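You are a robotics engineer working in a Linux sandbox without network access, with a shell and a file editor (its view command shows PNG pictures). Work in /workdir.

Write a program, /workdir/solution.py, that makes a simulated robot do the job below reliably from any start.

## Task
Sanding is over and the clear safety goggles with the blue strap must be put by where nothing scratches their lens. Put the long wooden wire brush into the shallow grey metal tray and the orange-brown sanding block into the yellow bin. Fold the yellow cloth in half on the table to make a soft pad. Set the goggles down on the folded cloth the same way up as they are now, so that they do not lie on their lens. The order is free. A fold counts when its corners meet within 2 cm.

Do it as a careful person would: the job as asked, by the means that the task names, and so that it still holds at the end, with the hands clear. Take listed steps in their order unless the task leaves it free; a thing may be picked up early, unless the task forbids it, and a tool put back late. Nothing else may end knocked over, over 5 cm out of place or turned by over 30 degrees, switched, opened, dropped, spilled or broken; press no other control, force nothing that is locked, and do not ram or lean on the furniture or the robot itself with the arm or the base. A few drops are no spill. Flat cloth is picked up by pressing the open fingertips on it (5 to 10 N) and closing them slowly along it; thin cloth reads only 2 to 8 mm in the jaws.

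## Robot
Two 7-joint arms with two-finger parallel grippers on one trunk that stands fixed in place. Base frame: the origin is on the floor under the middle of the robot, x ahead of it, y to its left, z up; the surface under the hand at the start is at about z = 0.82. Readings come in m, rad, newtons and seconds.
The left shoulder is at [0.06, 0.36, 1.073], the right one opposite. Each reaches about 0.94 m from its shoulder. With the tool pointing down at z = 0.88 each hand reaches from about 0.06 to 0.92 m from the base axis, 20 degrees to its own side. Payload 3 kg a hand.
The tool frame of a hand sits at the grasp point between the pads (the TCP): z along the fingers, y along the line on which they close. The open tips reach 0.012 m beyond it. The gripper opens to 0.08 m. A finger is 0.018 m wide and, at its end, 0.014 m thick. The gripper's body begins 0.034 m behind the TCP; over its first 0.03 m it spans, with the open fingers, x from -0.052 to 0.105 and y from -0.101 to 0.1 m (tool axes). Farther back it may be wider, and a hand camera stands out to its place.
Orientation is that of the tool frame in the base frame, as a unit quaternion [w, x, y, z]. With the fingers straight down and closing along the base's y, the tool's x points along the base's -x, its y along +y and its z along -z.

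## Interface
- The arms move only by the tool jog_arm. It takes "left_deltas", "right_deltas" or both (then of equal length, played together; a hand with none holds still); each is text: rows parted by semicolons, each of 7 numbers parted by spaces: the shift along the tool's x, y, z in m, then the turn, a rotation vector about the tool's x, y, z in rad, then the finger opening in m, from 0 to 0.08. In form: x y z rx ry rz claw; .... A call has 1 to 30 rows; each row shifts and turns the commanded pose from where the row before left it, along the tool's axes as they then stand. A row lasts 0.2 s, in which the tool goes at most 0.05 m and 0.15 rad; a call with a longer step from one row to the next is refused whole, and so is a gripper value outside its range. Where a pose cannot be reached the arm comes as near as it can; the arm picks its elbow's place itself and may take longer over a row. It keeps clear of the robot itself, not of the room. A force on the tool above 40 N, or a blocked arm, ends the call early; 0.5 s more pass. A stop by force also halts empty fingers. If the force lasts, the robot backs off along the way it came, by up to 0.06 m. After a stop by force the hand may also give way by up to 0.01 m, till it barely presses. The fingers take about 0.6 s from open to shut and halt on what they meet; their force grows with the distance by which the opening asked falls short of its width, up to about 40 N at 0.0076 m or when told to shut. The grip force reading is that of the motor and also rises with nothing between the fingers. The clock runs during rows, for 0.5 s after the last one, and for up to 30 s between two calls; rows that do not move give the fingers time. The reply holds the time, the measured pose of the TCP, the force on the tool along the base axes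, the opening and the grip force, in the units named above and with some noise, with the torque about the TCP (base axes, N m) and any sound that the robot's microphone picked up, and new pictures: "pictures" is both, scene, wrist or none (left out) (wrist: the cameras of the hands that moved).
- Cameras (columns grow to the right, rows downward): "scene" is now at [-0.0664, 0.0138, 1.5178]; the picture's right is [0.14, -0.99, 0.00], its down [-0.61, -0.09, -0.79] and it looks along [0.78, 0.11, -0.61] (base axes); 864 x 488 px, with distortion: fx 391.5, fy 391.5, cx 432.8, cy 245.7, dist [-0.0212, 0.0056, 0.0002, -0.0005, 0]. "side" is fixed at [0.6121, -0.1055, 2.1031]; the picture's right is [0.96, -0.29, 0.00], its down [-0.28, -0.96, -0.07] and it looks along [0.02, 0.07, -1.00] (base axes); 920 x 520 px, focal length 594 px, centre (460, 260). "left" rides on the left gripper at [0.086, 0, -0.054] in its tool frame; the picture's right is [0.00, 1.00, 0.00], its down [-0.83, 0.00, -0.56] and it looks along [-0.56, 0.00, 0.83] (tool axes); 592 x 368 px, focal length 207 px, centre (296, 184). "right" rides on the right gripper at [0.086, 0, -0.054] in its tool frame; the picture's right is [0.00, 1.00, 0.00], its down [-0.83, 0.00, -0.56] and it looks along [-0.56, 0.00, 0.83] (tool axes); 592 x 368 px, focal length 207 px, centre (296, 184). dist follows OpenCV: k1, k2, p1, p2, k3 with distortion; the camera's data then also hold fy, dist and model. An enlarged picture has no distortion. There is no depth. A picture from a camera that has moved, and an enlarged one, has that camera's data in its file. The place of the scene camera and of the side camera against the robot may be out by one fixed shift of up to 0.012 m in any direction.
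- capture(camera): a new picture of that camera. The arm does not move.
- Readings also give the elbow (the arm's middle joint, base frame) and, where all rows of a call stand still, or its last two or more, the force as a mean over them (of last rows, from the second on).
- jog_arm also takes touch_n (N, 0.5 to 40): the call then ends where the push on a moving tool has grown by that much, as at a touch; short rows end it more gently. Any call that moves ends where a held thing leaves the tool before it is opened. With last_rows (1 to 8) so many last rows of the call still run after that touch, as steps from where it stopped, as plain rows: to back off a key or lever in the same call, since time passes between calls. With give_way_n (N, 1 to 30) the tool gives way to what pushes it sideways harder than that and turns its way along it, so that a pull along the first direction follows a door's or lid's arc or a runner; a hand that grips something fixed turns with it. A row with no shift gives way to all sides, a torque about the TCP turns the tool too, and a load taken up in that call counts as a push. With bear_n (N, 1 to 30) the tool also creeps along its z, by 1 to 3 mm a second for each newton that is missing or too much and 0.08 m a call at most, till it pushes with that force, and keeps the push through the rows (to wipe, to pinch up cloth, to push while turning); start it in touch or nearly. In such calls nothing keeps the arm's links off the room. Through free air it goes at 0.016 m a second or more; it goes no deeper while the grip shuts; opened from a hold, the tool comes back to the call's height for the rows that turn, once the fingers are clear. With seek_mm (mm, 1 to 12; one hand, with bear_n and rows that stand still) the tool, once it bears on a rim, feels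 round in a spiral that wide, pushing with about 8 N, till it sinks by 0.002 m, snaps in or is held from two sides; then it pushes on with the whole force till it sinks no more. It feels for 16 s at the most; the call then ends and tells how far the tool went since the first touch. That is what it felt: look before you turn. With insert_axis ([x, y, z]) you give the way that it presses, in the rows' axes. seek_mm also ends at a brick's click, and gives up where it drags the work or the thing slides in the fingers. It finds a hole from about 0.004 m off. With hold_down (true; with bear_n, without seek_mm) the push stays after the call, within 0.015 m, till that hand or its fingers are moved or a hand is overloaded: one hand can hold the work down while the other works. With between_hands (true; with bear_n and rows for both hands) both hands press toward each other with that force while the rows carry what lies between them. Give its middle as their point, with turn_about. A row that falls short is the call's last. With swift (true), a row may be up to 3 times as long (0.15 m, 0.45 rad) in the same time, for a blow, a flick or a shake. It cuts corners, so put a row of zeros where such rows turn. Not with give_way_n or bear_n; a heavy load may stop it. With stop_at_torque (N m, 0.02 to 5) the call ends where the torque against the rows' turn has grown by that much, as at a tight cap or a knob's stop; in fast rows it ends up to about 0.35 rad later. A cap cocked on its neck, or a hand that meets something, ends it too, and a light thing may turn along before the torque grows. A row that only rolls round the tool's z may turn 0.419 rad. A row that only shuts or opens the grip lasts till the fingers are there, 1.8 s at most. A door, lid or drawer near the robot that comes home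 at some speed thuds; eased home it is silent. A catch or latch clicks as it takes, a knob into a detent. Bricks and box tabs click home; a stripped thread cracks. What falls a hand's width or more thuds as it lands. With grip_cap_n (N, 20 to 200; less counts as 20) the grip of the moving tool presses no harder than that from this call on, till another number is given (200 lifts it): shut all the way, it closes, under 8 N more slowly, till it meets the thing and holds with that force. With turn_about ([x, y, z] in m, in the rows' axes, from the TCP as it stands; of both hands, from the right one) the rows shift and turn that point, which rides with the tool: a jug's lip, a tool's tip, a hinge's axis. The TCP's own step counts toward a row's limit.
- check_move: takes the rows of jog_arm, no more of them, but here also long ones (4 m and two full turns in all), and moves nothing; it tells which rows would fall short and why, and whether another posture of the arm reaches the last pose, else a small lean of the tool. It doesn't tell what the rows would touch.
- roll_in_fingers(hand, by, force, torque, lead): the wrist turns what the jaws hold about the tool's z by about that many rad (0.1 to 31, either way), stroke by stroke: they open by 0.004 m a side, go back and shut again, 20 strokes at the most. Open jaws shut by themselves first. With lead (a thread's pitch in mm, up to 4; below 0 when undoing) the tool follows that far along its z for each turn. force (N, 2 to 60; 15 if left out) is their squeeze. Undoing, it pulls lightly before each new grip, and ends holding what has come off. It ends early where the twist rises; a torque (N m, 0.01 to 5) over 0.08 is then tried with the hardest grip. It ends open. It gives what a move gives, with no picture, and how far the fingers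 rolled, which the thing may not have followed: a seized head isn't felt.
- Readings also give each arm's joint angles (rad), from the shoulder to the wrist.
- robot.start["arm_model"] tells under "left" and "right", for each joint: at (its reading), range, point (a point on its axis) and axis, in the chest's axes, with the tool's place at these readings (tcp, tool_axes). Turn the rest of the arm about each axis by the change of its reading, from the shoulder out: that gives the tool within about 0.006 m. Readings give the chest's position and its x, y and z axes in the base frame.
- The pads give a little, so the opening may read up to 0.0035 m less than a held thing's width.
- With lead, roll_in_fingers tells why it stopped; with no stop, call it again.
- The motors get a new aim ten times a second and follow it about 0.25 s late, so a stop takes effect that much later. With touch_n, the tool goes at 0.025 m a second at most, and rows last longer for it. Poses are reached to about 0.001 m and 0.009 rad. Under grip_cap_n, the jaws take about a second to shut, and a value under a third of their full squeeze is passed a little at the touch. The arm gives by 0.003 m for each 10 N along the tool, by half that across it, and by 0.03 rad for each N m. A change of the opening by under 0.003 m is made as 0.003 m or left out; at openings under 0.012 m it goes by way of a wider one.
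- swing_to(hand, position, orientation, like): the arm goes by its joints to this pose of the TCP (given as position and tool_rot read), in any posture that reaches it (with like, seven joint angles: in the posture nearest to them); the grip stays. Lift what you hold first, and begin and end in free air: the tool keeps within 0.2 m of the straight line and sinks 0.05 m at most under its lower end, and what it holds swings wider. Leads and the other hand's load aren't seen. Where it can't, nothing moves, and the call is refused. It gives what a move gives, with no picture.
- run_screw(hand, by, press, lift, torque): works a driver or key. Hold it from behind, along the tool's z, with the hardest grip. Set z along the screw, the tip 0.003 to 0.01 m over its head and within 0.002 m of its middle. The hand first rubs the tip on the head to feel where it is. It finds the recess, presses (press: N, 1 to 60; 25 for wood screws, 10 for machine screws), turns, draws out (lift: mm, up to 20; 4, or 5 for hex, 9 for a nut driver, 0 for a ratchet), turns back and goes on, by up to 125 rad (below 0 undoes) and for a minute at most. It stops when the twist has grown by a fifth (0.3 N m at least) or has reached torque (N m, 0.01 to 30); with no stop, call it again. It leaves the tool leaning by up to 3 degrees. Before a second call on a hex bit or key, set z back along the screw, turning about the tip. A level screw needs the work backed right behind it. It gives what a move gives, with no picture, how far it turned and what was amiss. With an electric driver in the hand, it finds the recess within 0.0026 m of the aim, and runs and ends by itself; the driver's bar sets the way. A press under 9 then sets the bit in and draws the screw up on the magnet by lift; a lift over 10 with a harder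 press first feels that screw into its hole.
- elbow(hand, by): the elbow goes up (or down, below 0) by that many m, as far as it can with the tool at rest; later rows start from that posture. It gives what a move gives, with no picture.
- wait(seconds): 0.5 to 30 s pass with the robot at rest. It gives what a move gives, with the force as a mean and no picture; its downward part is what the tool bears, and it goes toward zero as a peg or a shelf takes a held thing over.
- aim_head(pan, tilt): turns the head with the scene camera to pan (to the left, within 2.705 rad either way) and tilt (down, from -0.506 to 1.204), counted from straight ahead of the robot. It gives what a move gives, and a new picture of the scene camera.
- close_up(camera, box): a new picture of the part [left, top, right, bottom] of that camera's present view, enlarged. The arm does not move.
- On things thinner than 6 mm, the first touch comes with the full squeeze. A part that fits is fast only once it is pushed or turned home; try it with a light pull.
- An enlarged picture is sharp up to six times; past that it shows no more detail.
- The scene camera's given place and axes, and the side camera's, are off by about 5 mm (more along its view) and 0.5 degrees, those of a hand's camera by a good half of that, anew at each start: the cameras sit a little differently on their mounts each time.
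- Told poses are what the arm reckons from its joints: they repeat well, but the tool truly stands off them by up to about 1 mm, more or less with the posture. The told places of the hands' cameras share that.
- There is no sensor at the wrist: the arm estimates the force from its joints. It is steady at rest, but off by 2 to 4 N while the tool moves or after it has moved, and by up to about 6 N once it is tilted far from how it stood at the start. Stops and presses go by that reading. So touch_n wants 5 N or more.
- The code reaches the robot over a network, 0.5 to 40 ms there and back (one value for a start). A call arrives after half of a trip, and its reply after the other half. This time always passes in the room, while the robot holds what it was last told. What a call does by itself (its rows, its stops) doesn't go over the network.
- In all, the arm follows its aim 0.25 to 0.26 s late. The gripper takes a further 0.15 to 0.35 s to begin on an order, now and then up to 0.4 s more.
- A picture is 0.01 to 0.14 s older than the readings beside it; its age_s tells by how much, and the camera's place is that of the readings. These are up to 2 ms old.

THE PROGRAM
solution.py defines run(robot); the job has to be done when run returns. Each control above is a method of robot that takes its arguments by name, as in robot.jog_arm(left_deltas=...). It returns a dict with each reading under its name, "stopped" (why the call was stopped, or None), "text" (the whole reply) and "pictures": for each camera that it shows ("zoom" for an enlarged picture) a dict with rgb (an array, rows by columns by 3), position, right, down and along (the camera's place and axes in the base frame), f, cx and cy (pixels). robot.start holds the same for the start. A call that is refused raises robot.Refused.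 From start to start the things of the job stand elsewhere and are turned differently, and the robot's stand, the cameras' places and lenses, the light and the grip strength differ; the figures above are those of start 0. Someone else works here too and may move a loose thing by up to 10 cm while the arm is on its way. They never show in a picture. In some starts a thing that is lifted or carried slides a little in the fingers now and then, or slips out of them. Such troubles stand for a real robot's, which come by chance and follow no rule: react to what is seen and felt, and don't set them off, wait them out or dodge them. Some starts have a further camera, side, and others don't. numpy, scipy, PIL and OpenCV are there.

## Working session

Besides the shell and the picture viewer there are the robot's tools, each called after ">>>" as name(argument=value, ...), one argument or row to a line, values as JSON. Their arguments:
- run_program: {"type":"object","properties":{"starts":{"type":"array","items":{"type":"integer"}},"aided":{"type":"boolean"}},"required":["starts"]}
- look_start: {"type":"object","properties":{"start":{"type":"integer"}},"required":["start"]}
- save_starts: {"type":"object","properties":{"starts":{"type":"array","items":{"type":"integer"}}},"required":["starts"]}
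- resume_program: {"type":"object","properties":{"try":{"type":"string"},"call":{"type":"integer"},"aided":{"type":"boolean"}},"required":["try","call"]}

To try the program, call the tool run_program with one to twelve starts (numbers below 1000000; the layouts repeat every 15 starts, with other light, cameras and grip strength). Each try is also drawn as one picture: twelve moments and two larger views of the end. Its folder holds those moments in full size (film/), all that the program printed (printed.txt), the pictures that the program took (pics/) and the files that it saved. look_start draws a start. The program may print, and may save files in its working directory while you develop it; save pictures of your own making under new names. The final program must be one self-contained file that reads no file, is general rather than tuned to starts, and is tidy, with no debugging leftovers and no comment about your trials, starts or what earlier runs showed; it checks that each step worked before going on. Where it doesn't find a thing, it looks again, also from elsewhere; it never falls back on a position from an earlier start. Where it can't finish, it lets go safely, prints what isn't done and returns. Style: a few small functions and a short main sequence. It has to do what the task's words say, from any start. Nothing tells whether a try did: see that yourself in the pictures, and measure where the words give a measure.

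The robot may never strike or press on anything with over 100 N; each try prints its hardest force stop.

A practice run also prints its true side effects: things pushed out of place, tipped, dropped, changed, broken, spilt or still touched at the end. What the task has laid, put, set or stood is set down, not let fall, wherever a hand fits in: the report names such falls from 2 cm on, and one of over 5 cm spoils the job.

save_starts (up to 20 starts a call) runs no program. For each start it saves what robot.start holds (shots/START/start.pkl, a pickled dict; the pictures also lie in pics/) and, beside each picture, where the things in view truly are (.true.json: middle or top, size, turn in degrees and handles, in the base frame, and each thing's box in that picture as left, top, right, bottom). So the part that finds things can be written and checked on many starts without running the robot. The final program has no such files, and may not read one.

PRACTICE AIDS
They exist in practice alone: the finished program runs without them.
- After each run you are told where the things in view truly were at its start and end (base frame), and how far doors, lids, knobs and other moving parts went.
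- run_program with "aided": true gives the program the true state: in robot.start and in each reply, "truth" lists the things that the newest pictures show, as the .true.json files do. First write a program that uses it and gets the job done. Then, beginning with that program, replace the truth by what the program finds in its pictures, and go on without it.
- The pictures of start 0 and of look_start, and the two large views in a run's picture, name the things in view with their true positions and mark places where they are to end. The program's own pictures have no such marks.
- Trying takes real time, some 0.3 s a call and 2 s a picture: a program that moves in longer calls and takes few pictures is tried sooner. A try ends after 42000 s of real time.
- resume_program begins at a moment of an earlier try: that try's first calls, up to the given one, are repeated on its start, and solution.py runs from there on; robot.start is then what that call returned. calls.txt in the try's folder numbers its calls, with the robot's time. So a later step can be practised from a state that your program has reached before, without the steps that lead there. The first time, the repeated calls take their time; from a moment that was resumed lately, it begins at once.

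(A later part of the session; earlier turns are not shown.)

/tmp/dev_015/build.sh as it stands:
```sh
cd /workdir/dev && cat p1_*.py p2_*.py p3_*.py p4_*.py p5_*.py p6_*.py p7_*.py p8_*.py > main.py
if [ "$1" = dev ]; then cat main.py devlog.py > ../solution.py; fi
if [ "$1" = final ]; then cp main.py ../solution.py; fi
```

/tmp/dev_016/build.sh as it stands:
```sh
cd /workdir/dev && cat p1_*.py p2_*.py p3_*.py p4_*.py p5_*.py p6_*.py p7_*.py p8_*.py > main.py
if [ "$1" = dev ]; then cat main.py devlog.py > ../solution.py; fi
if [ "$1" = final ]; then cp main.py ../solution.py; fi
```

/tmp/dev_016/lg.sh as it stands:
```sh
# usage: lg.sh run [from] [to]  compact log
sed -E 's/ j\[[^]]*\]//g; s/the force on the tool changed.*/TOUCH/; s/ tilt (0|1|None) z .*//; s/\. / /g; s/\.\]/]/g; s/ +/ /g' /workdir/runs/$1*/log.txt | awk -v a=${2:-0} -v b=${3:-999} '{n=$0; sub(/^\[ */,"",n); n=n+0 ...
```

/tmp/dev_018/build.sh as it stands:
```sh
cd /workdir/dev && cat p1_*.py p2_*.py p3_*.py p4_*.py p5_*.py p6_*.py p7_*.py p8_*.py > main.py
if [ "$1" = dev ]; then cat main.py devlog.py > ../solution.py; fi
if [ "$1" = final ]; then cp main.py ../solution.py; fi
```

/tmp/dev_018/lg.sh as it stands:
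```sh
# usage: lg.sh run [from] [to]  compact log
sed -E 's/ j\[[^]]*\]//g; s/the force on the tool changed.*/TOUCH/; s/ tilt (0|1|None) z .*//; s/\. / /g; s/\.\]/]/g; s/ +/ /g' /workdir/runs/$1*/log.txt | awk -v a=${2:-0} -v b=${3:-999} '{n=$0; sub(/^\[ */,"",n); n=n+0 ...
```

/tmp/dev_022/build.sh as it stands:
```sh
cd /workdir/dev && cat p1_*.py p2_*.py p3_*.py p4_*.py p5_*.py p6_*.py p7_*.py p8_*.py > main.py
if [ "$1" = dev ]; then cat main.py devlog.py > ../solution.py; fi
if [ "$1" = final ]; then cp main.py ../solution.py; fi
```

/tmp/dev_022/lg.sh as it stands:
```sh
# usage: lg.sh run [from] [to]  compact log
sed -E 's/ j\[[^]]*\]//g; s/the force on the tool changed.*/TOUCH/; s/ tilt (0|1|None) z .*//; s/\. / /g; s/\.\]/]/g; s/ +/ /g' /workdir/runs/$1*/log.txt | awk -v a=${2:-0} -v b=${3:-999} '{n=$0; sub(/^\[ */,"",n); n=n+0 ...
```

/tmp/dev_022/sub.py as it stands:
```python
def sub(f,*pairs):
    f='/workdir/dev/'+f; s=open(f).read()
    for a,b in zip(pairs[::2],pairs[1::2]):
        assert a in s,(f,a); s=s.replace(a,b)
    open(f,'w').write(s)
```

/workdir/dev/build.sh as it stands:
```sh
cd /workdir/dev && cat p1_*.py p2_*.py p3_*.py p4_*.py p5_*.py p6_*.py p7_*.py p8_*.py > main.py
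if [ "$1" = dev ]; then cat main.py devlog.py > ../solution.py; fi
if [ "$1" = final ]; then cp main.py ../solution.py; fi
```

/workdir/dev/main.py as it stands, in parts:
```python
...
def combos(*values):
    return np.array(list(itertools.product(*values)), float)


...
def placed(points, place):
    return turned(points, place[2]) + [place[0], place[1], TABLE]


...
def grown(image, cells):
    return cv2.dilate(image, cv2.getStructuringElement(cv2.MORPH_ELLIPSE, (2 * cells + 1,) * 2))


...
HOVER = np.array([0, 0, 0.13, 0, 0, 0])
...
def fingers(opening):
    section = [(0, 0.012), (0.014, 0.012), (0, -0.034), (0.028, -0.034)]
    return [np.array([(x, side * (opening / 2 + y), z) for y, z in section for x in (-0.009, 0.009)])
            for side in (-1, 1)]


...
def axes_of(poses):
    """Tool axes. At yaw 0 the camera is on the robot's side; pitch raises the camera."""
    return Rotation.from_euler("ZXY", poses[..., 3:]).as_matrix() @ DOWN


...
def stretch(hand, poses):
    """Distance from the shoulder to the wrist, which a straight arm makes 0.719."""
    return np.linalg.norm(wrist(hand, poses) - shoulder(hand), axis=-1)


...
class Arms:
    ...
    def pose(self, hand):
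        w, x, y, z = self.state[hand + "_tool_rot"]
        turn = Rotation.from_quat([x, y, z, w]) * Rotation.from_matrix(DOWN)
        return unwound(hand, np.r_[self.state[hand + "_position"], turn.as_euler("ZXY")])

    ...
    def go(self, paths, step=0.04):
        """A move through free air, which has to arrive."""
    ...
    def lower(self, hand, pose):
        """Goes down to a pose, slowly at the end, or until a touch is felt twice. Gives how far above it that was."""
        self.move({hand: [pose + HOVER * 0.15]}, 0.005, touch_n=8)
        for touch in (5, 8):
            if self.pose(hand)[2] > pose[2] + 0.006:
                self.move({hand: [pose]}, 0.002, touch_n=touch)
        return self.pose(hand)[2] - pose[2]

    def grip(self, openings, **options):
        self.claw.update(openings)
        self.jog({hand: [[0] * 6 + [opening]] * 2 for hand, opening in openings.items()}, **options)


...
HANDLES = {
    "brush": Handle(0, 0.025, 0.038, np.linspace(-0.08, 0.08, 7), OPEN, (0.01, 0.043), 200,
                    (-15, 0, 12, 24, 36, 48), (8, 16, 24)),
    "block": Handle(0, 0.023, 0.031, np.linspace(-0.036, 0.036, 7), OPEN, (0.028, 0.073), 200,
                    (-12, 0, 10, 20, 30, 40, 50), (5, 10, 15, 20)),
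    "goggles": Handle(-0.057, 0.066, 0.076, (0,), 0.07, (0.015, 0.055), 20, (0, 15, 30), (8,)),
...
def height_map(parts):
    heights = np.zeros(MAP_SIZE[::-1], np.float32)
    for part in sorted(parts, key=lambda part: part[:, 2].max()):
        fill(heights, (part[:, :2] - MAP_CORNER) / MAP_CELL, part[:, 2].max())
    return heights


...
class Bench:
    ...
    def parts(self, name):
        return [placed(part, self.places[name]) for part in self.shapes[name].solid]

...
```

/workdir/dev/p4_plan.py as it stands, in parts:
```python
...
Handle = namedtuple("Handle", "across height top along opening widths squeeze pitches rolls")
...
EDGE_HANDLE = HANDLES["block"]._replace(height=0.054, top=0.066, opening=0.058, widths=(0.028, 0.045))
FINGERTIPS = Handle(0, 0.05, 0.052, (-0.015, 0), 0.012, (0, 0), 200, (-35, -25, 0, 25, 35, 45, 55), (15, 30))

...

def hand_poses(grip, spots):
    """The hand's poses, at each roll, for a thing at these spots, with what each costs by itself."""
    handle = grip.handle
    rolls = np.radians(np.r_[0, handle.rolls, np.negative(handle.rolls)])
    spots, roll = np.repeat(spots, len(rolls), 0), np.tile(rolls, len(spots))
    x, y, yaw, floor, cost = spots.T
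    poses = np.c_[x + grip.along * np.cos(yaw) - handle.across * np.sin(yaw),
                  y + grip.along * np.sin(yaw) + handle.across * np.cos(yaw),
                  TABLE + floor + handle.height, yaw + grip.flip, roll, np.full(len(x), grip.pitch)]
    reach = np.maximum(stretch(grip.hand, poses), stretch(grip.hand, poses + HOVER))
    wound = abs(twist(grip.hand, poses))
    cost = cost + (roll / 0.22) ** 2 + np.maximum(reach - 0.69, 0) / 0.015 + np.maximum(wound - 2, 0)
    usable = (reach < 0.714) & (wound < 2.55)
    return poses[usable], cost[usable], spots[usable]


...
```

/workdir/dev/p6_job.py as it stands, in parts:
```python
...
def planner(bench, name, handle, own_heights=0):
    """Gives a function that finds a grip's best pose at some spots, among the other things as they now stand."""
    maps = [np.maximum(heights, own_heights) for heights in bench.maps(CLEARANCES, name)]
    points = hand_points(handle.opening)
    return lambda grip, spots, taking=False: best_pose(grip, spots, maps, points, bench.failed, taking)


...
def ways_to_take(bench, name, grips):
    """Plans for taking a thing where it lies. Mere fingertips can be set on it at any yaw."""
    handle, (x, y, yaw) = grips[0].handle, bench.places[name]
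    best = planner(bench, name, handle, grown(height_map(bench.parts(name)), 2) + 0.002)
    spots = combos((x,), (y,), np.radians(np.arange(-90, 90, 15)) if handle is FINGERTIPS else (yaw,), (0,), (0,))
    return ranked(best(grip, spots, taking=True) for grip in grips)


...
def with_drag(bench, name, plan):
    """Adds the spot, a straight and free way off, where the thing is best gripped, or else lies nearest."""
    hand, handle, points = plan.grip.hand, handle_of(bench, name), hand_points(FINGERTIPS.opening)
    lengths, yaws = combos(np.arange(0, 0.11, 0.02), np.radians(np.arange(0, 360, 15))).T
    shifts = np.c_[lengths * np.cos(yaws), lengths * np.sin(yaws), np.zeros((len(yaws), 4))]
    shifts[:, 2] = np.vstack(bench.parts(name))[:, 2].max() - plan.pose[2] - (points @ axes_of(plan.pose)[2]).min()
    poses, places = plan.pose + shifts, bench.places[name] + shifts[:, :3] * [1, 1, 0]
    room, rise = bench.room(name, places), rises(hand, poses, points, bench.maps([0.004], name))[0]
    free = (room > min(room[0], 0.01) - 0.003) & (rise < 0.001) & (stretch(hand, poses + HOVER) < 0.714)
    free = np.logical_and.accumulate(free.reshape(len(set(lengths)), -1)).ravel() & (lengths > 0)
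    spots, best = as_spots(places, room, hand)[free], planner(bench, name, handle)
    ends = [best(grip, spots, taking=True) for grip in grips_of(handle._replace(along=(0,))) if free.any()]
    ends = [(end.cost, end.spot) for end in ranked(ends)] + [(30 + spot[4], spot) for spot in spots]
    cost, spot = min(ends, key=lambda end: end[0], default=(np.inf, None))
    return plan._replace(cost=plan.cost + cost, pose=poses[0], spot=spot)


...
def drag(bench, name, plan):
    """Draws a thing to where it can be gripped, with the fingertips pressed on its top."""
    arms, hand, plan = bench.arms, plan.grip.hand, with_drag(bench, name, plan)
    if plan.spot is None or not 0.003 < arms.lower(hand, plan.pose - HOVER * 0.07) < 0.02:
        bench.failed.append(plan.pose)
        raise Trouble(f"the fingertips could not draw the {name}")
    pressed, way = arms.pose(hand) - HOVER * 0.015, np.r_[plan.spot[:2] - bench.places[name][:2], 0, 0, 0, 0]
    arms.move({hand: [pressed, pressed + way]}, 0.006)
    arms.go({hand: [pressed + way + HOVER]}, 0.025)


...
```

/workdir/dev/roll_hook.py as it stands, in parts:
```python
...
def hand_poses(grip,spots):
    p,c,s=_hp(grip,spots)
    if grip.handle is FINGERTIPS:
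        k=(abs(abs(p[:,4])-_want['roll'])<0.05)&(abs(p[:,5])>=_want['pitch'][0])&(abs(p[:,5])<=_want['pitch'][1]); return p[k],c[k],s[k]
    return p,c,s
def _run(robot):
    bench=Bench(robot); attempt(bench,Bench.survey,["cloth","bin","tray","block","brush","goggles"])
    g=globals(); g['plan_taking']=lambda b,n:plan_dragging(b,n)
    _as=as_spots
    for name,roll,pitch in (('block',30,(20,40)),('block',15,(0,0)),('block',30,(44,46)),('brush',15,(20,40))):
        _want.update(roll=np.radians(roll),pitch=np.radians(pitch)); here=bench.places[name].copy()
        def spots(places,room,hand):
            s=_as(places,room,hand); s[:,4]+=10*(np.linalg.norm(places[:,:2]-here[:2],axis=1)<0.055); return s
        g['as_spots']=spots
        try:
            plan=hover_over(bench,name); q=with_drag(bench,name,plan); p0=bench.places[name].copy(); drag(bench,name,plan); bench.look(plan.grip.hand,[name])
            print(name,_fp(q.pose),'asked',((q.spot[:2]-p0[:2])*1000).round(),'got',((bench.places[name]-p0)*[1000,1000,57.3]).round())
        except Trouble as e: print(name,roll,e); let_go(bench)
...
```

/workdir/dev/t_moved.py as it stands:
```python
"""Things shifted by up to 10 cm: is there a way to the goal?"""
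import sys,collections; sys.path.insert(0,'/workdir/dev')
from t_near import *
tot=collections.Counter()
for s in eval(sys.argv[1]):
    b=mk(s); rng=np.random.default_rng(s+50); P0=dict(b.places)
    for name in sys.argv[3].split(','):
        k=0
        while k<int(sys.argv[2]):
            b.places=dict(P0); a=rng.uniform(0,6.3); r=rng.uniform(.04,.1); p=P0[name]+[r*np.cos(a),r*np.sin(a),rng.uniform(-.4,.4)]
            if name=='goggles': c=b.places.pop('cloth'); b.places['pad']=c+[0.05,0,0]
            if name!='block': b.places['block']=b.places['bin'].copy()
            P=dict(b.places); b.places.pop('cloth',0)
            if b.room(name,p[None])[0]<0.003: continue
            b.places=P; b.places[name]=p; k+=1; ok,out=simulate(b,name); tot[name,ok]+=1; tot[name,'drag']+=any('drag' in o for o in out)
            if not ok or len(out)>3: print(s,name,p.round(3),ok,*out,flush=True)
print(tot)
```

```bash
cd /workdir && sh dev/build.sh final; for s in 85 87 88 90; do echo "== $s"; grep -E "touch_n|drag|MOVED" -A0 runs/024_start$s/log.txt | sed 's/ j\[[^]]*\]//' | cut -c1-150; done; sh dev/lg.sh 024_start87 28 37 | cut -c1-160
```

```text
== 85
[  8  38.3] rx24 660 -230 897 ypr -45 -25 30 w12.2 F[0, 1, 3] {'touch_n': 8} 
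[  9  41.0] rx11 659 -232 878 ypr -45 -25 30 w11.8 F[-1, 2, 5] {'touch_n': 5} 
[  9  41.0] drag TROUBLE the fingertips could not draw the block
[ 10  42.5]   ** MOVED sanding block [0.656, -0.23, 0.837] -> [0.637, -0.248, 0.837] 136.0 0
--
[ 17  62.8] rx26 636 -250 882 ypr -45 -0 15 w11.5 F[0, 1, 2] {'touch_n': 8} 
[ 18  65.0] rx11 636 -250 872 ypr -45 -0 15 w11.5 F[1, 2, 2] {'touch_n': 5} stopped in row 9 (right hand): the force on the tool changed by as much as
[ 19  66.3] rx6 636 -250 872 ypr -45 -0 15 w11.5 F[0, 2, 3] {'touch_n': 8} stopped in row 4 (right hand): the force on the tool changed by as much as 
[ 20  70.6]   ** MOVED sanding block [0.633, -0.251, 0.837] -> [0.632, -0.152, 0.837] 135.0 0
--
[ 21  72.5] drag done ['block']
--
[ 26  86.8] rx22 634 -148 908 ypr -45 45 30 w11.5 F[1, 1, 0] {'touch_n': 8} 
[ 27  89.5] rx11 632 -149 888 ypr -45 45 30 w11.5 F[2, 0, -1] {'touch_n': 5} 
[ 27  89.5] drag TROUBLE the fingertips could not draw the block
--
[ 34 111.4] lx25 696 39 888 ypr -30 -25 15 w11.8 F[4, 0, -2] {'touch_n': 8} 
[ 35 114.1] lx11 695 40 872 ypr -30 -25 15 w11.8 F[3, 0, -1] {'touch_n': 5} stopped in row 11 (left hand): the force on the tool changed by as much as
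[ 36 117.2]   ** MOVED wire brush [0.708, 0.034, 0.839] -> [0.741, 0.079, 0.839] 90.0 0
--
[ 37 119.1] drag done ['brush']
== 87
[  8  36.7] lx24 772 -3 897 ypr -90 -25 30 w12.0 F[-2, 0, 0] {'touch_n': 8} 
[  9  39.5] lx11 772 -2 877 ypr -90 -25 30 w12.0 F[-1, 1, 0] {'touch_n': 5} 
[  9  39.5] drag TROUBLE the fingertips could not draw the block
[ 10  41.4]   ** MOVED sanding block [0.774, 0.001, 0.837] -> [0.748, 0.0, 0.837] -120.0 0
--
[ 17  60.0] lx26 745 -0 882 ypr -90 -0 15 w12.3 F[-2, 1, 2] {'touch_n': 8} 
[ 18  62.5] lx11 744 -1 871 ypr -90 0 15 w12.3 F[-2, 0, 0] {'touch_n': 5} stopped in row 10 (left hand): the force on the tool changed by as much as w
[ 19  64.1] lx6 744 -1 871 ypr -90 -0 15 w12.3 F[0, 0, 1] {'touch_n': 8} stopped in row 5 (left hand): the force on the tool changed by as much as was
[ 20  66.4]   ** MOVED sanding block [0.743, 0.001, 0.837] -> [0.725, 0.034, 0.837] -125.0 0
--
[ 21  68.4] drag done ['block']
--
[ 26  81.6] lx22 724 34 907 ypr -90 45 30 w12.3 F[-3, 0, 2] {'touch_n': 8} 
[ 27  84.3] lx11 724 34 889 ypr -90 45 30 w12.3 F[-2, 0, 0] {'touch_n': 5} 
[ 27  84.3] drag TROUBLE the fingertips could not draw the block
--
[ 33 102.5] lx25 856 206 888 ypr -30 -25 15 w12.0 F[-2, 1, 1] {'touch_n': 8} 
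[ 34 105.5] lx11 856 205 872 ypr -30 -25 15 w12.0 F[-2, 1, 0] {'touch_n': 5} stopped in row 11 (left hand): the force on the tool changed by as much a
--
[ 36 111.7] drag done ['brush']
== 88
[  8  33.6] rx24 902 -90 896 ypr 60 -25 -30 w12.0 F[-2, -1, 1] {'touch_n': 8} 
[  9  36.3] rx11 902 -89 877 ypr 60 -25 -30 w12.0 F[-1, 0, 1] {'touch_n': 5} 
[  9  36.3] drag TROUBLE the fingertips could not draw the block
[ 10  37.9]   ** MOVED sanding block [0.908, -0.081, 0.837] -> [0.886, -0.065, 0.837] -57.0 0
--
[ 18  56.4] rx22 882 -65 908 ypr 135 45 -30 w12.0 F[-2, -1, -1] {'touch_n': 8} 
[ 19  59.1] rx11 882 -66 889 ypr 135 45 -30 w12.0 F[-1, -2, 0] {'touch_n': 5} 
[ 19  59.1] drag TROUBLE the fingertips could not draw the block
--
[ 26  82.5] lx25 852 237 887 ypr 15 -25 15 w12.3 F[1, 2, 2] {'touch_n': 8} 
[ 27  84.9] lx11 852 236 875 ypr 15 -25 15 w12.3 F[0, 1, 3] {'touch_n': 5} stopped in row 9 (left hand): the force on the tool changed by as much as w
[ 28  86.5] lx5 851 236 875 ypr 15 -25 15 w12.3 F[0, 1, 3] {'touch_n': 8} stopped in row 5 (left hand): the force on the tool changed by as much as wa
--
[ 30  92.8] drag done ['brush']
== 90
[  8  34.6] rx24 884 -90 896 ypr -45 -25 30 w11.7 F[1, -1, -1] {'touch_n': 8} 
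[  9  37.3] rx11 884 -89 878 ypr -45 -25 30 w11.7 F[1, -2, 0] {'touch_n': 5} 
[  9  37.3] drag TROUBLE the fingertips could not draw the block
[ 10  39.0]   ** MOVED sanding block [0.88, -0.091, 0.837] -> [0.861, -0.11, 0.837] -29.0 0
--
[ 18  61.8] rx22 861 -111 908 ypr 120 45 -30 w12.5 F[1, 0, -2] {'touch_n': 8} 
[ 19  64.5] rx11 860 -113 888 ypr 120 45 -30 w12.5 F[1, -1, -1] {'touch_n': 5} 
[ 19  64.5] drag TROUBLE the fingertips could not draw the block
--
[ 26  89.5]   ** MOVED wire brush [0.852, 0.223, 0.839] -> [0.901, 0.24, 0.839] 52.0 0
[ 26  89.5] lx26 834 219 888 ypr -165 25 15 w11.7 F[0, -3, 0] {'touch_n': 8} 
[ 27  92.2] lx11 834 217 867 ypr -165 25 15 w11.7 F[-1, -1, 0] {'touch_n': 5} 
[ 27  92.2] drag TROUBLE the fingertips could not draw the brush
[ 28 86.0] lx2 724 33 894 ypr -90 45 30 w79.0 F[-2, -1, 9] 
[ 29 88.0] lx7 723 34 1019 ypr -90 45 30 w80.0 F[-3, 2, 3] 
[ 29 88.0] let_go done []
[ 30 94.6] lx26 857 209 1008 ypr -30 -25 15 w80.0 F[-2, 1, 1] 
[ 31 94.6] view left
[ 31 94.6] fit brush 0.81 [868 199] -81 err [-1 -0] 1
[ 32 96.8] lx2 856 206 1006 ypr -30 -25 15 w12.0 F[-2, 0, 2] 
[ 33 102.5] lx25 856 206 888 ypr -30 -25 15 w12.0 F[-2, 1, 1] {'touch_n': 8} 
[ 34 105.5] lx11 856 205 872 ypr -30 -25 15 w12.0 F[-2, 1, 0] {'touch_n': 5} stopped in row 11 (left hand): TOUCH
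[ 35 109.8] lx19 770 255 870 ypr -30 -25 15 w12.0 F[-3, -1, 1] 
[ 36 111.7] lx7 768 255 1001 ypr -30 -25 15 w12.0 F[0, 2, 0] 
[ 36 111.7] drag done ['brush']
[ 37 111.7] view left
[ 37 111.7] fit block 0.79 [718 28] 57 err [ 2 -5] 2
[ 37 111.7] fit brush 0.75 [869 199] -81 err [0 0] 1
```

```bash
cd /workdir/dev && python3 - <<'E'
from sub import sub
sub('p4_plan.py','FINGERTIPS = Handle(0, 0.05, 0.052, (-0.015, 0), 0.012,','FINGERTIPS = Handle(0, 0.037, 0.035, (-0.008, 0), 0.012,',
'''def hand_poses(grip, spots):''','''def fingertips(poses):
    """From the TCP to where the nearly shut fingers touch a level top."""
    tips = np.vstack(fingers(FINGERTIPS.opening)) @ axes_of(poses).transpose(0, 2, 1)
    lowest = tips[..., 2:] < tips[..., 2:].min(1, keepdims=True) + 0.001
    return np.sum(tips * lowest, 1) / lowest.sum(1)


def hand_poses(grip, spots):''',
'''    reach = np.maximum(stretch(grip.hand, poses), stretch''','''    if handle is FINGERTIPS:
        poses[:, :3] -= fingertips(poses)
    reach = np.maximum(stretch(grip.hand, poses), stretch''')
sub('p6_job.py','''    shifts[:, 2] = np.vstack(bench.parts(name))[:, 2].max() - plan.pose[2] - (points @ axes_of(plan.pose)[2]).min()
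    poses, places = plan.pose + shifts, bench.places[name] + shifts[:, :3] * [1, 1, 0]
''','''    poses, places = plan.pose + shifts, bench.places[name] + shifts[:, :3]
''','cost=plan.cost + cost, pose=poses[0], spot=spot','cost=plan.cost + cost, spot=spot',
'''not 0.003 < arms.lower(hand, plan.pose - HOVER * 0.07) < 0.02:
        bench.failed.append(plan.pose)
''','''not 0.003 < arms.lower(hand, plan.pose - HOVER * 0.11) < 0.02:
        bench.failed.append(plan.pose)
        arms.go({hand: [plan.pose + HOVER]}, 0.025)
''')
E
cd /workdir && sh dev/build.sh; python3 dev/t_plan.py '[13]' block; (timeout 500 python3 dev/t_near.py 'range(0,7)' 8 > /tmp/n1.txt 2>&1; timeout 200 python3 dev/t_moved.py 'range(0,7)' 12 block >> /tmp/n1.txt 2>&1) & timeout 500 python3 dev/t_near.py 'range(7,15)' 8 > /tmp/n2.txt 2>&1;  timeout 200 python3 dev/t_moved.py 'range(7,15)' 12 block >> /tmp/n2.txt 2>&1; wait; cat /tmp/n1.txt /tmp/n2.txt | grep -v "True drag([^)]*) goal" | cut -c1-200
```

```text
== 13 far err -0.016
   block DRAG  5.1 r s -8 ypr [ 15. -35.   0.] z 52 r0.699 by [-0.097 -0.026]
   block take  5.0 r s-36 ypr [-57.   0.   5.] z 23 r0.680 -> goal  4.4 r s-36 ypr [ 75.   0. -15.] z 29 r0.704 (0.3s)
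1 [ 0.931 -0.154  2.282] gap 15 True drag([135, 55, -30],[-71, 71]) relay goal 2s
1 [ 0.941 -0.171  1.98 ] gap 6 False no hand reaches the block 0s
6 [ 0.933 -0.22   2.75 ] gap 10 True drag([30, -25, -15],[-30, 52]) drag([-165, 25, 30],[-71, 71]) goal 1s
Counter({True: 55, False: 1})
0 block [ 0.947 -0.062 -0.602] False no hand reaches the block
Counter({('block', True): 83, ('block', 'drag'): 6, ('block', False): 1})
14 [ 0.718 -0.383  1.235] gap 4 True drag([150, 0, 0],[0, 100]) relay goal 4s
Counter({True: 64})
Counter({('block', True): 96, ('block', 'drag'): 16})
```

```bash
cd /workdir && (timeout 270 python3 dev/t_moved.py '[0,3]' 50 block > /tmp/n1.txt 2>&1) & cd /workdir; timeout 270 python3 dev/t_moved.py '[11,13]' 50 block > /tmp/n2.txt 2>&1; wait; cat /tmp/n1.txt /tmp/n2.txt | cut -c1-170; cd /workdir/dev && python3 - <<'E'
from sub import sub
sub('p6_job.py','''    """Plans for taking a thing where it lies. Mere fingertips can be set on it at any yaw."""
    handle, (x, y, yaw) = grips[0].handle, bench.places[name]
    best = planner(bench, name, handle, grown(height_map(bench.parts(name)), 2) + 0.002)
    spots = combos((x,), (y,), np.radians(np.arange(-90, 90, 15)) if handle is FINGERTIPS else (yaw,), (0,), (0,))
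''','''    """Plans for taking a thing where it lies. Mere fingertips can be set on it at any yaw, also near its ends."""
    best = planner(bench, name, grips[0].handle, grown(height_map(bench.parts(name)), 2) + 0.002)
    spots = np.r_[bench.places[name], 0, 0][None]
    if grips[0].handle is FINGERTIPS:
        spots = np.array([[*placed([along, 0, 0], bench.places[name])[:2], yaw, 0, abs(along) / 0.012]
                          for along in HANDLES[name].along[::3] for yaw in np.radians(np.arange(-90, 90, 15))])
''')
E
cd /workdir && sh dev/build.sh; (timeout 270 python3 dev/t_moved.py '[0,3]' 50 block > /tmp/n1.txt 2>&1) & cd /workdir; timeout 270 python3 dev/t_moved.py '[11,13]' 50 block > /tmp/n2.txt 2>&1; wait; echo AFTER; cat /tmp/n1.txt /tmp/n2.txt | cut -c1-170
```

```text
0 block [ 0.947 -0.062 -0.602] False no hand reaches the block
0 block [ 0.947 -0.045 -0.652] False no hand reaches the block
Counter({('block', True): 98, ('block', 'drag'): 16, ('block', False): 2})
Counter({('block', True): 100, ('block', 'drag'): 42})
AFTER
Counter({('block', True): 100, ('block', 'drag'): 18})
Counter({('block', True): 100, ('block', 'drag'): 42})
```

```bash
cd /workdir && python3 - <<'E'
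s=open('dev/roll_hook.py').read()
s=s.replace("return p[k],c[k],s[k]","k&=(s[:,4]>1)==_want['end']; return p[k],c[k],s[k]")
s=s.replace("for name,roll,pitch in (('block',30,(20,40)),('block',15,(0,0)),('block',30,(44,46)),('brush',15,(20,40))):","for name,roll,pitch,end in (('block',0,(50,60),True),('block',30,(20,40),False),('block',30,(44,46),True),('brush',15,(20,40),False)):").replace("_want.update(","_want.update(end=end,")
open('dev/roll_hook.py','w').write(s)
E
sh dev/build.sh dev && cat dev/roll_hook.py >> solution.py && python3 -c "import ast;ast.parse(open('solution.py').read())"
```

```text
(no output)
```

>>> run_program(
  starts=[86,87,88,91],
  aided=true,
)

```text
start 86: the program ran to its end; ended at 136 s after 44 calls; force stops 0; side effects: none; picture: runs/025_start86/film.png
truly, at the start (base frame, m): wire brush middle [0.891, 0.019, 0.839], turned -163.0 degrees; silver plug tray top [0.686, -0.4, 0.824], turned 90.0 degrees; sanding block middle [0.926, -0.196, 0.837], turned -177.0 degrees; parts bin middle [0.898, -0.417, 0.87], turned 92.0 degrees; polishing cloth middle [0.599, -0.069, 0.821], its own corners [[0.732, -0.205, 0.821], [0.736, 0.055, 0.821], [0.473, 0.062, 0.821], [0.469, -0.198, 0.821]], 100% lying open; body repair table top top [0.71, -0.3, 0.82], turned 90.0 degrees; safety goggles middle [0.64, 0.264, 0.857], turned -12.0 degrees; plug tray middle [0.686, -0.4, 0.837], turned 90.0 degrees
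truly, at the end (base frame, m): wire brush middle [0.884, 0.043, 0.834], turned -165.0 degrees; silver plug tray top [0.686, -0.4, 0.824], turned 90.0 degrees; sanding block middle [0.814, -0.209, 0.837], turned 176.0 degrees; parts bin middle [0.898, -0.417, 0.87], turned 92.0 degrees; polishing cloth middle [0.599, -0.069, 0.821], its own corners [[0.732, -0.205, 0.821], [0.736, 0.055, 0.821], [0.473, 0.062, 0.821], [0.469, -0.198, 0.821]], 100% lying open; body repair table top top [0.71, -0.3, 0.82], turned 90.0 degrees; safety goggles middle [0.64, 0.264, 0.857], turned -12.0 degrees; felt pad middle [0.9, 0.33, 0.84], turned -180.0 degrees; car sponge middle [0.6, -0.8, 0.84]
block 886 -194 871 ypr 135 55 0 asked [-100.    0.] got [-74.  -1.   1.]
block 863 -195 880 ypr -45 -25 30 asked [-42.  42.] got [-37.  42. -12.]
block 787 -145 880 ypr 90 45 -30 asked [  0. -60.] got [  2. -56.   5.]
brush 887 35 880 ypr -30 -35 15 asked [-26.  97.] got [-25.  46.  -3.]
calls 44 t 136.2 cpu 33

start 87: the program ran to its end; ended at 124 s after 42 calls; force stops 0; side effects: none; picture: runs/025_start87/film.png
truly, at the start (base frame, m): wire brush middle [0.869, 0.199, 0.839], turned 98.0 degrees; silver plug tray top [0.5, -0.2, 0.824], turned 90.0 degrees; sanding block middle [0.774, 0.001, 0.837], turned -120.0 degrees; parts bin middle [0.731, -0.334, 0.87], turned -114.0 degrees; polishing cloth middle [0.499, 0.131, 0.821], its own corners [[0.632, -0.005, 0.821], [0.636, 0.255, 0.821], [0.373, 0.262, 0.821], [0.369, 0.002, 0.821]], 100% lying open; body repair table top top [0.61, -0.1, 0.82], turned 90.0 degrees; safety goggles middle [0.518, 0.402, 0.857], turned 141.0 degrees; plug tray middle [0.5, -0.2, 0.837], turned 90.0 degrees
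truly, at the end (base frame, m): wire brush middle [0.818, 0.285, 0.839], turned 98.0 degrees; silver plug tray top [0.5, -0.2, 0.824], turned 90.0 degrees; sanding block middle [0.746, 0.118, 0.837], turned -120.0 degrees; parts bin middle [0.731, -0.334, 0.87], turned -114.0 degrees; polishing cloth middle [0.499, 0.131, 0.821], its own corners [[0.632, -0.005, 0.821], [0.636, 0.255, 0.821], [0.373, 0.262, 0.821], [0.369, 0.002, 0.821]], 100% lying open; body repair table top top [0.61, -0.1, 0.82], turned 90.0 degrees; safety goggles middle [0.518, 0.402, 0.857], turned 141.0 degrees; felt pad middle [0.8, 0.53, 0.84], turned -180.0 degrees; car sponge middle [0.5, -0.6, 0.84]; car sponge middle [0.65, -0.6, 0.84]
block 750 -29 871 ypr -180 55 0 asked [-52.  30.] got [-14.   8.  -1.]
block 767 3 880 ypr -90 -25 30 asked [-30.  52.] got [-30.  51.   1.]
block 722 25 880 ypr -90 45 30 asked [16. 58.] got [15. 58. -1.]
brush 883 200 879 ypr -75 -25 15 asked [-50.  87.] got [-51.  86.  -1.]
calls 42 t 123.6 cpu 34

start 88: the program ran to its end; ended at 128 s after 43 calls; force stops 0; side effects: none; picture: runs/025_start88/film.png
truly, at the start (base frame, m): wire brush middle [0.868, 0.238, 0.839], turned -14.0 degrees; silver plug tray top [0.5, -0.394, 0.824], turned 90.0 degrees; sanding block middle [0.908, -0.081, 0.837], turned -57.0 degrees; parts bin middle [0.88, -0.427, 0.87], turned 75.0 degrees; polishing cloth middle [0.549, -0.019, 0.821], its own corners [[0.682, -0.155, 0.821], [0.686, 0.105, 0.821], [0.423, 0.112, 0.821], [0.419, -0.148, 0.821]], 100% lying open; body repair table top top [0.66, -0.25, 0.82], turned 90.0 degrees; safety goggles middle [0.556, 0.281, 0.857], turned 139.0 degrees; felt pad middle [0.85, 0.38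, 0.84], turned -180.0 degrees; plug tray middle [0.5, -0.394, 0.837], turned 90.0 degrees
truly, at the end (base frame, m): wire brush middle [0.782, 0.188, 0.839], turned -14.0 degrees; silver plug tray top [0.5, -0.394, 0.824], turned 90.0 degrees; sanding block middle [0.777, -0.168, 0.837], turned -27.0 degrees; parts bin middle [0.88, -0.427, 0.87], turned 75.0 degrees; polishing cloth middle [0.549, -0.019, 0.821], its own corners [[0.682, -0.155, 0.821], [0.686, 0.105, 0.821], [0.423, 0.112, 0.821], [0.419, -0.148, 0.821]], 100% lying open; body repair table top top [0.66, -0.25, 0.82], turned 90.0 degrees; safety goggles middle [0.556, 0.281, 0.857], turned 139.0 degrees; felt pad middle [0.85, 0.38, 0.84], turned -180.0 degrees; car sponge middle [0.55, -0.75, 0.84]; plug tray middle [0.5, -0.394, 0.837], turned 90.0 degrees
block 883 -50 871 ypr 165 55 0 asked [-97. -26.] got [1. 1. 0.]
block 916 -86 880 ypr 60 -25 -30 asked [-97. -26.] got [-96. -24.  17.]
block 792 -77 880 ypr 105 45 -30 asked [-40. -69.] got [-36. -63.  12.]
brush 883 238 879 ypr -75 -25 15 asked [-87. -50.] got [-86. -50.   0.]
calls 43 t 127.9 cpu 26

start 91: the program ran to its end; ended at 127 s after 43 calls; force stops 0; side effects: none; picture: runs/025_start91/film.png
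truly, at the start (base frame, m): wire brush middle [0.892, 0.23, 0.839], turned -37.0 degrees; silver plug tray top [0.665, -0.3, 0.824], turned 90.0 degrees; sanding block middle [0.83, 0.042, 0.837], turned 47.0 degrees; parts bin middle [0.888, -0.324, 0.87], turned 28.0 degrees; polishing cloth middle [0.599, 0.031, 0.821], its own corners [[0.732, -0.105, 0.821], [0.736, 0.155, 0.821], [0.473, 0.162, 0.821], [0.469, -0.098, 0.821]], 100% lying open; body repair table top top [0.71, -0.2, 0.82], turned 90.0 degrees; safety goggles middle [0.661, 0.373, 0.857], turned -26.0 degrees; plug tray middle [0.665, -0.3, 0.837], turned 90.0 degrees
truly, at the end (base frame, m): wire brush middle [0.867, 0.325, 0.839], turned -37.0 degrees; silver plug tray top [0.665, -0.3, 0.824], turned 90.0 degrees; sanding block middle [0.799, 0.172, 0.837], turned 19.0 degrees; parts bin middle [0.888, -0.324, 0.87], turned 28.0 degrees; polishing cloth middle [0.599, 0.031, 0.821], its own corners [[0.732, -0.105, 0.821], [0.736, 0.155, 0.821], [0.473, 0.162, 0.821], [0.469, -0.098, 0.821]], 100% lying open; body repair table top top [0.71, -0.2, 0.82], turned 90.0 degrees; safety goggles middle [0.661, 0.373, 0.857], turned -26.0 degrees; felt pad middle [0.9, 0.43, 0.84], turned -180.0 degrees; car sponge middle [0.6, -0.7, 0.84]; diagnostic station print button middle [0.096, -0.868, 1.14], slid to -0.0 (shut 0.0, open 0.005)
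truly, parts that move: diagnostic station print button slides from 0 (shut) to 5 (open) mm: -0 at the start, -0 to -0 on the way, -0 at the end
block 805 14 871 ypr -180 55 0 asked [-21.  77.] got [-5. 24.  1.]
block 839 64 880 ypr -90 -25 30 asked [-16.  58.] got [-15.  58. -10.]
block 787 91 880 ypr -165 45 30 asked [-16.  58.] got [-11.  49. -14.]
brush 905 243 879 ypr -60 -25 15 asked [-26.  97.] got [-24.  94.   0.]
calls 43 t 126.7 cpu 30
```

```bash
cd /workdir && sh dev/build.sh final; for s in 86 87 88 91; do echo "== $s"; sh dev/lg.sh 025_start$s 6 13 | grep -v " view \|fit b[ir]\|fit c\|fit t" | sed 's/ j\[[^]]*\]//' | cut -c1-150; done; sh dev/lg.sh 025_start86 38 44 | sed 's/ j\[[^]]*\]//' | cut -c1-150
```

```text
== 86
[ 6 31.1] rx3 894 -194 1002 ypr 150 55 0 w80.0 F[-2, 1, 0] 
[ 7 31.1] fit BRUSH0 0.43 [891 23] 22 err [-0 4] 5
[ 7 31.1] fit block 1.02 [ 925 -195] 3 err [-1 1] 0
[ 8 34.2] rx3 885 -194 1001 ypr 135 55 -0 w12.1 F[2, 1, -1] 
[ 9 40.3] rx26 886 -194 876 ypr 135 55 -0 w12.1 F[-1, 2, 0] {'touch_n': 8} 
[ 10 42.1] rx11 886 -194 869 ypr 135 55 -0 w12.1 F[-2, 1, 2] {'touch_n': 5} stopped in row 6 (right hand): TOUCH
[ 11 43.6] rx8 886 -193 869 ypr 135 55 -0 w12.1 F[-2, 0, 1] {'touch_n': 8} stopped in row 5 (right hand): TOUCH
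[ 12 47.9] ** MOVED sanding block [0.926, -0.196, 0.837] -> [0.852, -0.197, 0.837] -177.0 0
[ 12 47.9] rx19 786 -194 869 ypr 135 55 0 w12.3 F[2, 1, 6] 
[ 13 49.9] rx7 785 -194 995 ypr 135 55 0 w12.1 F[-2, 2, -4] 
[ 13 49.9] drag done ['block']
== 87
[ 6 33.6] lx6 758 -31 1001 ypr -180 55 -0 w80.0 F[-2, 1, 1] 
[ 7 33.6] fit block 1.01 [772 2] 61 err [-2 1] 1
[ 8 35.2] lx2 750 -30 1001 ypr 180 55 0 w12.0 F[-4, 1, 1] 
[ 9 41.7] lx26 750 -29 876 ypr 180 55 0 w12.0 F[-1, 2, 1] {'touch_n': 8} 
[ 10 43.7] lx11 751 -30 868 ypr -180 55 0 w12.0 F[-4, -2, 2] {'touch_n': 5} stopped in row 7 (left hand): TOUCH
[ 11 45.1] lx7 750 -30 868 ypr -180 55 -0 w12.0 F[-3, 1, 2] {'touch_n': 8} stopped in row 4 (left hand): TOUCH
[ 12 48.2] ** MOVED sanding block [0.774, 0.001, 0.837] -> [0.763, 0.006, 0.847] -122.0 19
[ 12 48.2] lx13 698 0 867 ypr -180 55 -0 w12.0 F[-1, 2, 1] 
[ 13 50.1] lx7 698 -1 996 ypr -180 55 -0 w12.0 F[-3, 0, 1] 
[ 13 50.1] drag done ['block']
== 88
[ 6 32.6] rx8 884 -49 1000 ypr 180 55 -0 w80.1 F[-1, -1, -1] 
[ 7 32.6] fit block 1.00 [907 -81] -57 err [-1 -0] 0
[ 8 34.5] rx3 883 -49 1001 ypr 165 55 0 w12.0 F[-2, -2, -1] 
[ 9 40.4] rx26 883 -50 875 ypr 165 55 0 w12.0 F[-1, -1, 1] {'touch_n': 8} 
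[ 10 42.5] rx11 884 -49 869 ypr 165 55 0 w12.0 F[-2, 0, 1] {'touch_n': 5} stopped in row 7 (right hand): TOUCH
[ 11 43.9] rx7 884 -49 869 ypr 165 55 -0 w12.0 F[-2, 0, 1] {'touch_n': 8} stopped in row 4 (right hand): TOUCH
[ 12 48.2] rx19 786 -76 867 ypr 165 55 -0 w12.0 F[-2, -1, -1] 
[ 13 50.1] rx7 787 -75 996 ypr 165 56 -0 w12.0 F[-4, 0, 0] 
[ 13 50.1] drag done ['block']
== 91
[ 6 32.8] lx6 796 27 1003 ypr -180 55 0 w80.0 F[-1, 1, -2] 
[ 7 32.8] fit BRUSH0 0.60 [903 235] -34 err [11 5] 3
[ 7 32.8] fit block 1.02 [835 39] 46 err [ 5 -3] -1
[ 8 35.1] lx2 806 13 1001 ypr 180 55 0 w12.3 F[-1, 2, -2] 
[ 9 41.2] lx26 806 13 876 ypr -180 55 0 w12.3 F[0, 2, -1] {'touch_n': 8} 
[ 10 43.1] lx11 807 14 869 ypr -180 55 0 w12.3 F[0, 2, -2] {'touch_n': 5} stopped in row 7 (left hand): TOUCH
[ 11 44.6] lx8 806 14 869 ypr 180 55 0 w12.3 F[-1, 0, -3] {'touch_n': 8} stopped in row 5 (left hand): TOUCH
[ 12 48.4] ** MOVED sanding block [0.83, 0.042, 0.837] -> [0.824, 0.065, 0.838] 47.0 0
[ 12 48.4] lx16 786 90 869 ypr 180 55 0 w12.5 F[-1, -1, 1] 
[ 13 50.3] lx7 787 92 996 ypr 180 55 -0 w12.3 F[0, 2, -2] 
[ 13 50.3] drag done ['block']
[ 38 120.9] lx2 887 36 1010 ypr -30 -35 15 w11.8 F[-4, 3, 0] 
[ 39 126.7] lx26 887 36 884 ypr -30 -35 15 w11.8 F[-5, 3, -1] {'touch_n': 8} 
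[ 40 128.3] lx11 888 36 878 ypr -30 -35 15 w11.8 F[-2, 5, 2] {'touch_n': 5} stopped in row 5 (left hand): TOUCH
[ 41 129.9] lx8 887 36 878 ypr -30 -35 15 w11.8 F[-3, 4, 1] {'touch_n': 8} stopped in row 5 (left hand): TOUCH
[ 42 134.2] ** MOVED wire brush [0.891, 0.019, 0.839] -> [0.884, 0.043, 0.834] -165.0 85
[ 42 134.2] lx19 861 132 876 ypr -30 -35 15 w11.8 F[-3, 4, 1] 
[ 43 136.2] lx7 862 132 1006 ypr -30 -35 15 w11.8 F[-3, 3, -1] 
[ 43 136.2] drag done ['brush']
[ 44 136.2] view left
[ 44 136.2] fit brush 0.72 [861 64] 14 err [-23 21] -1 tilt 85 z [0.818, 0.849]
```

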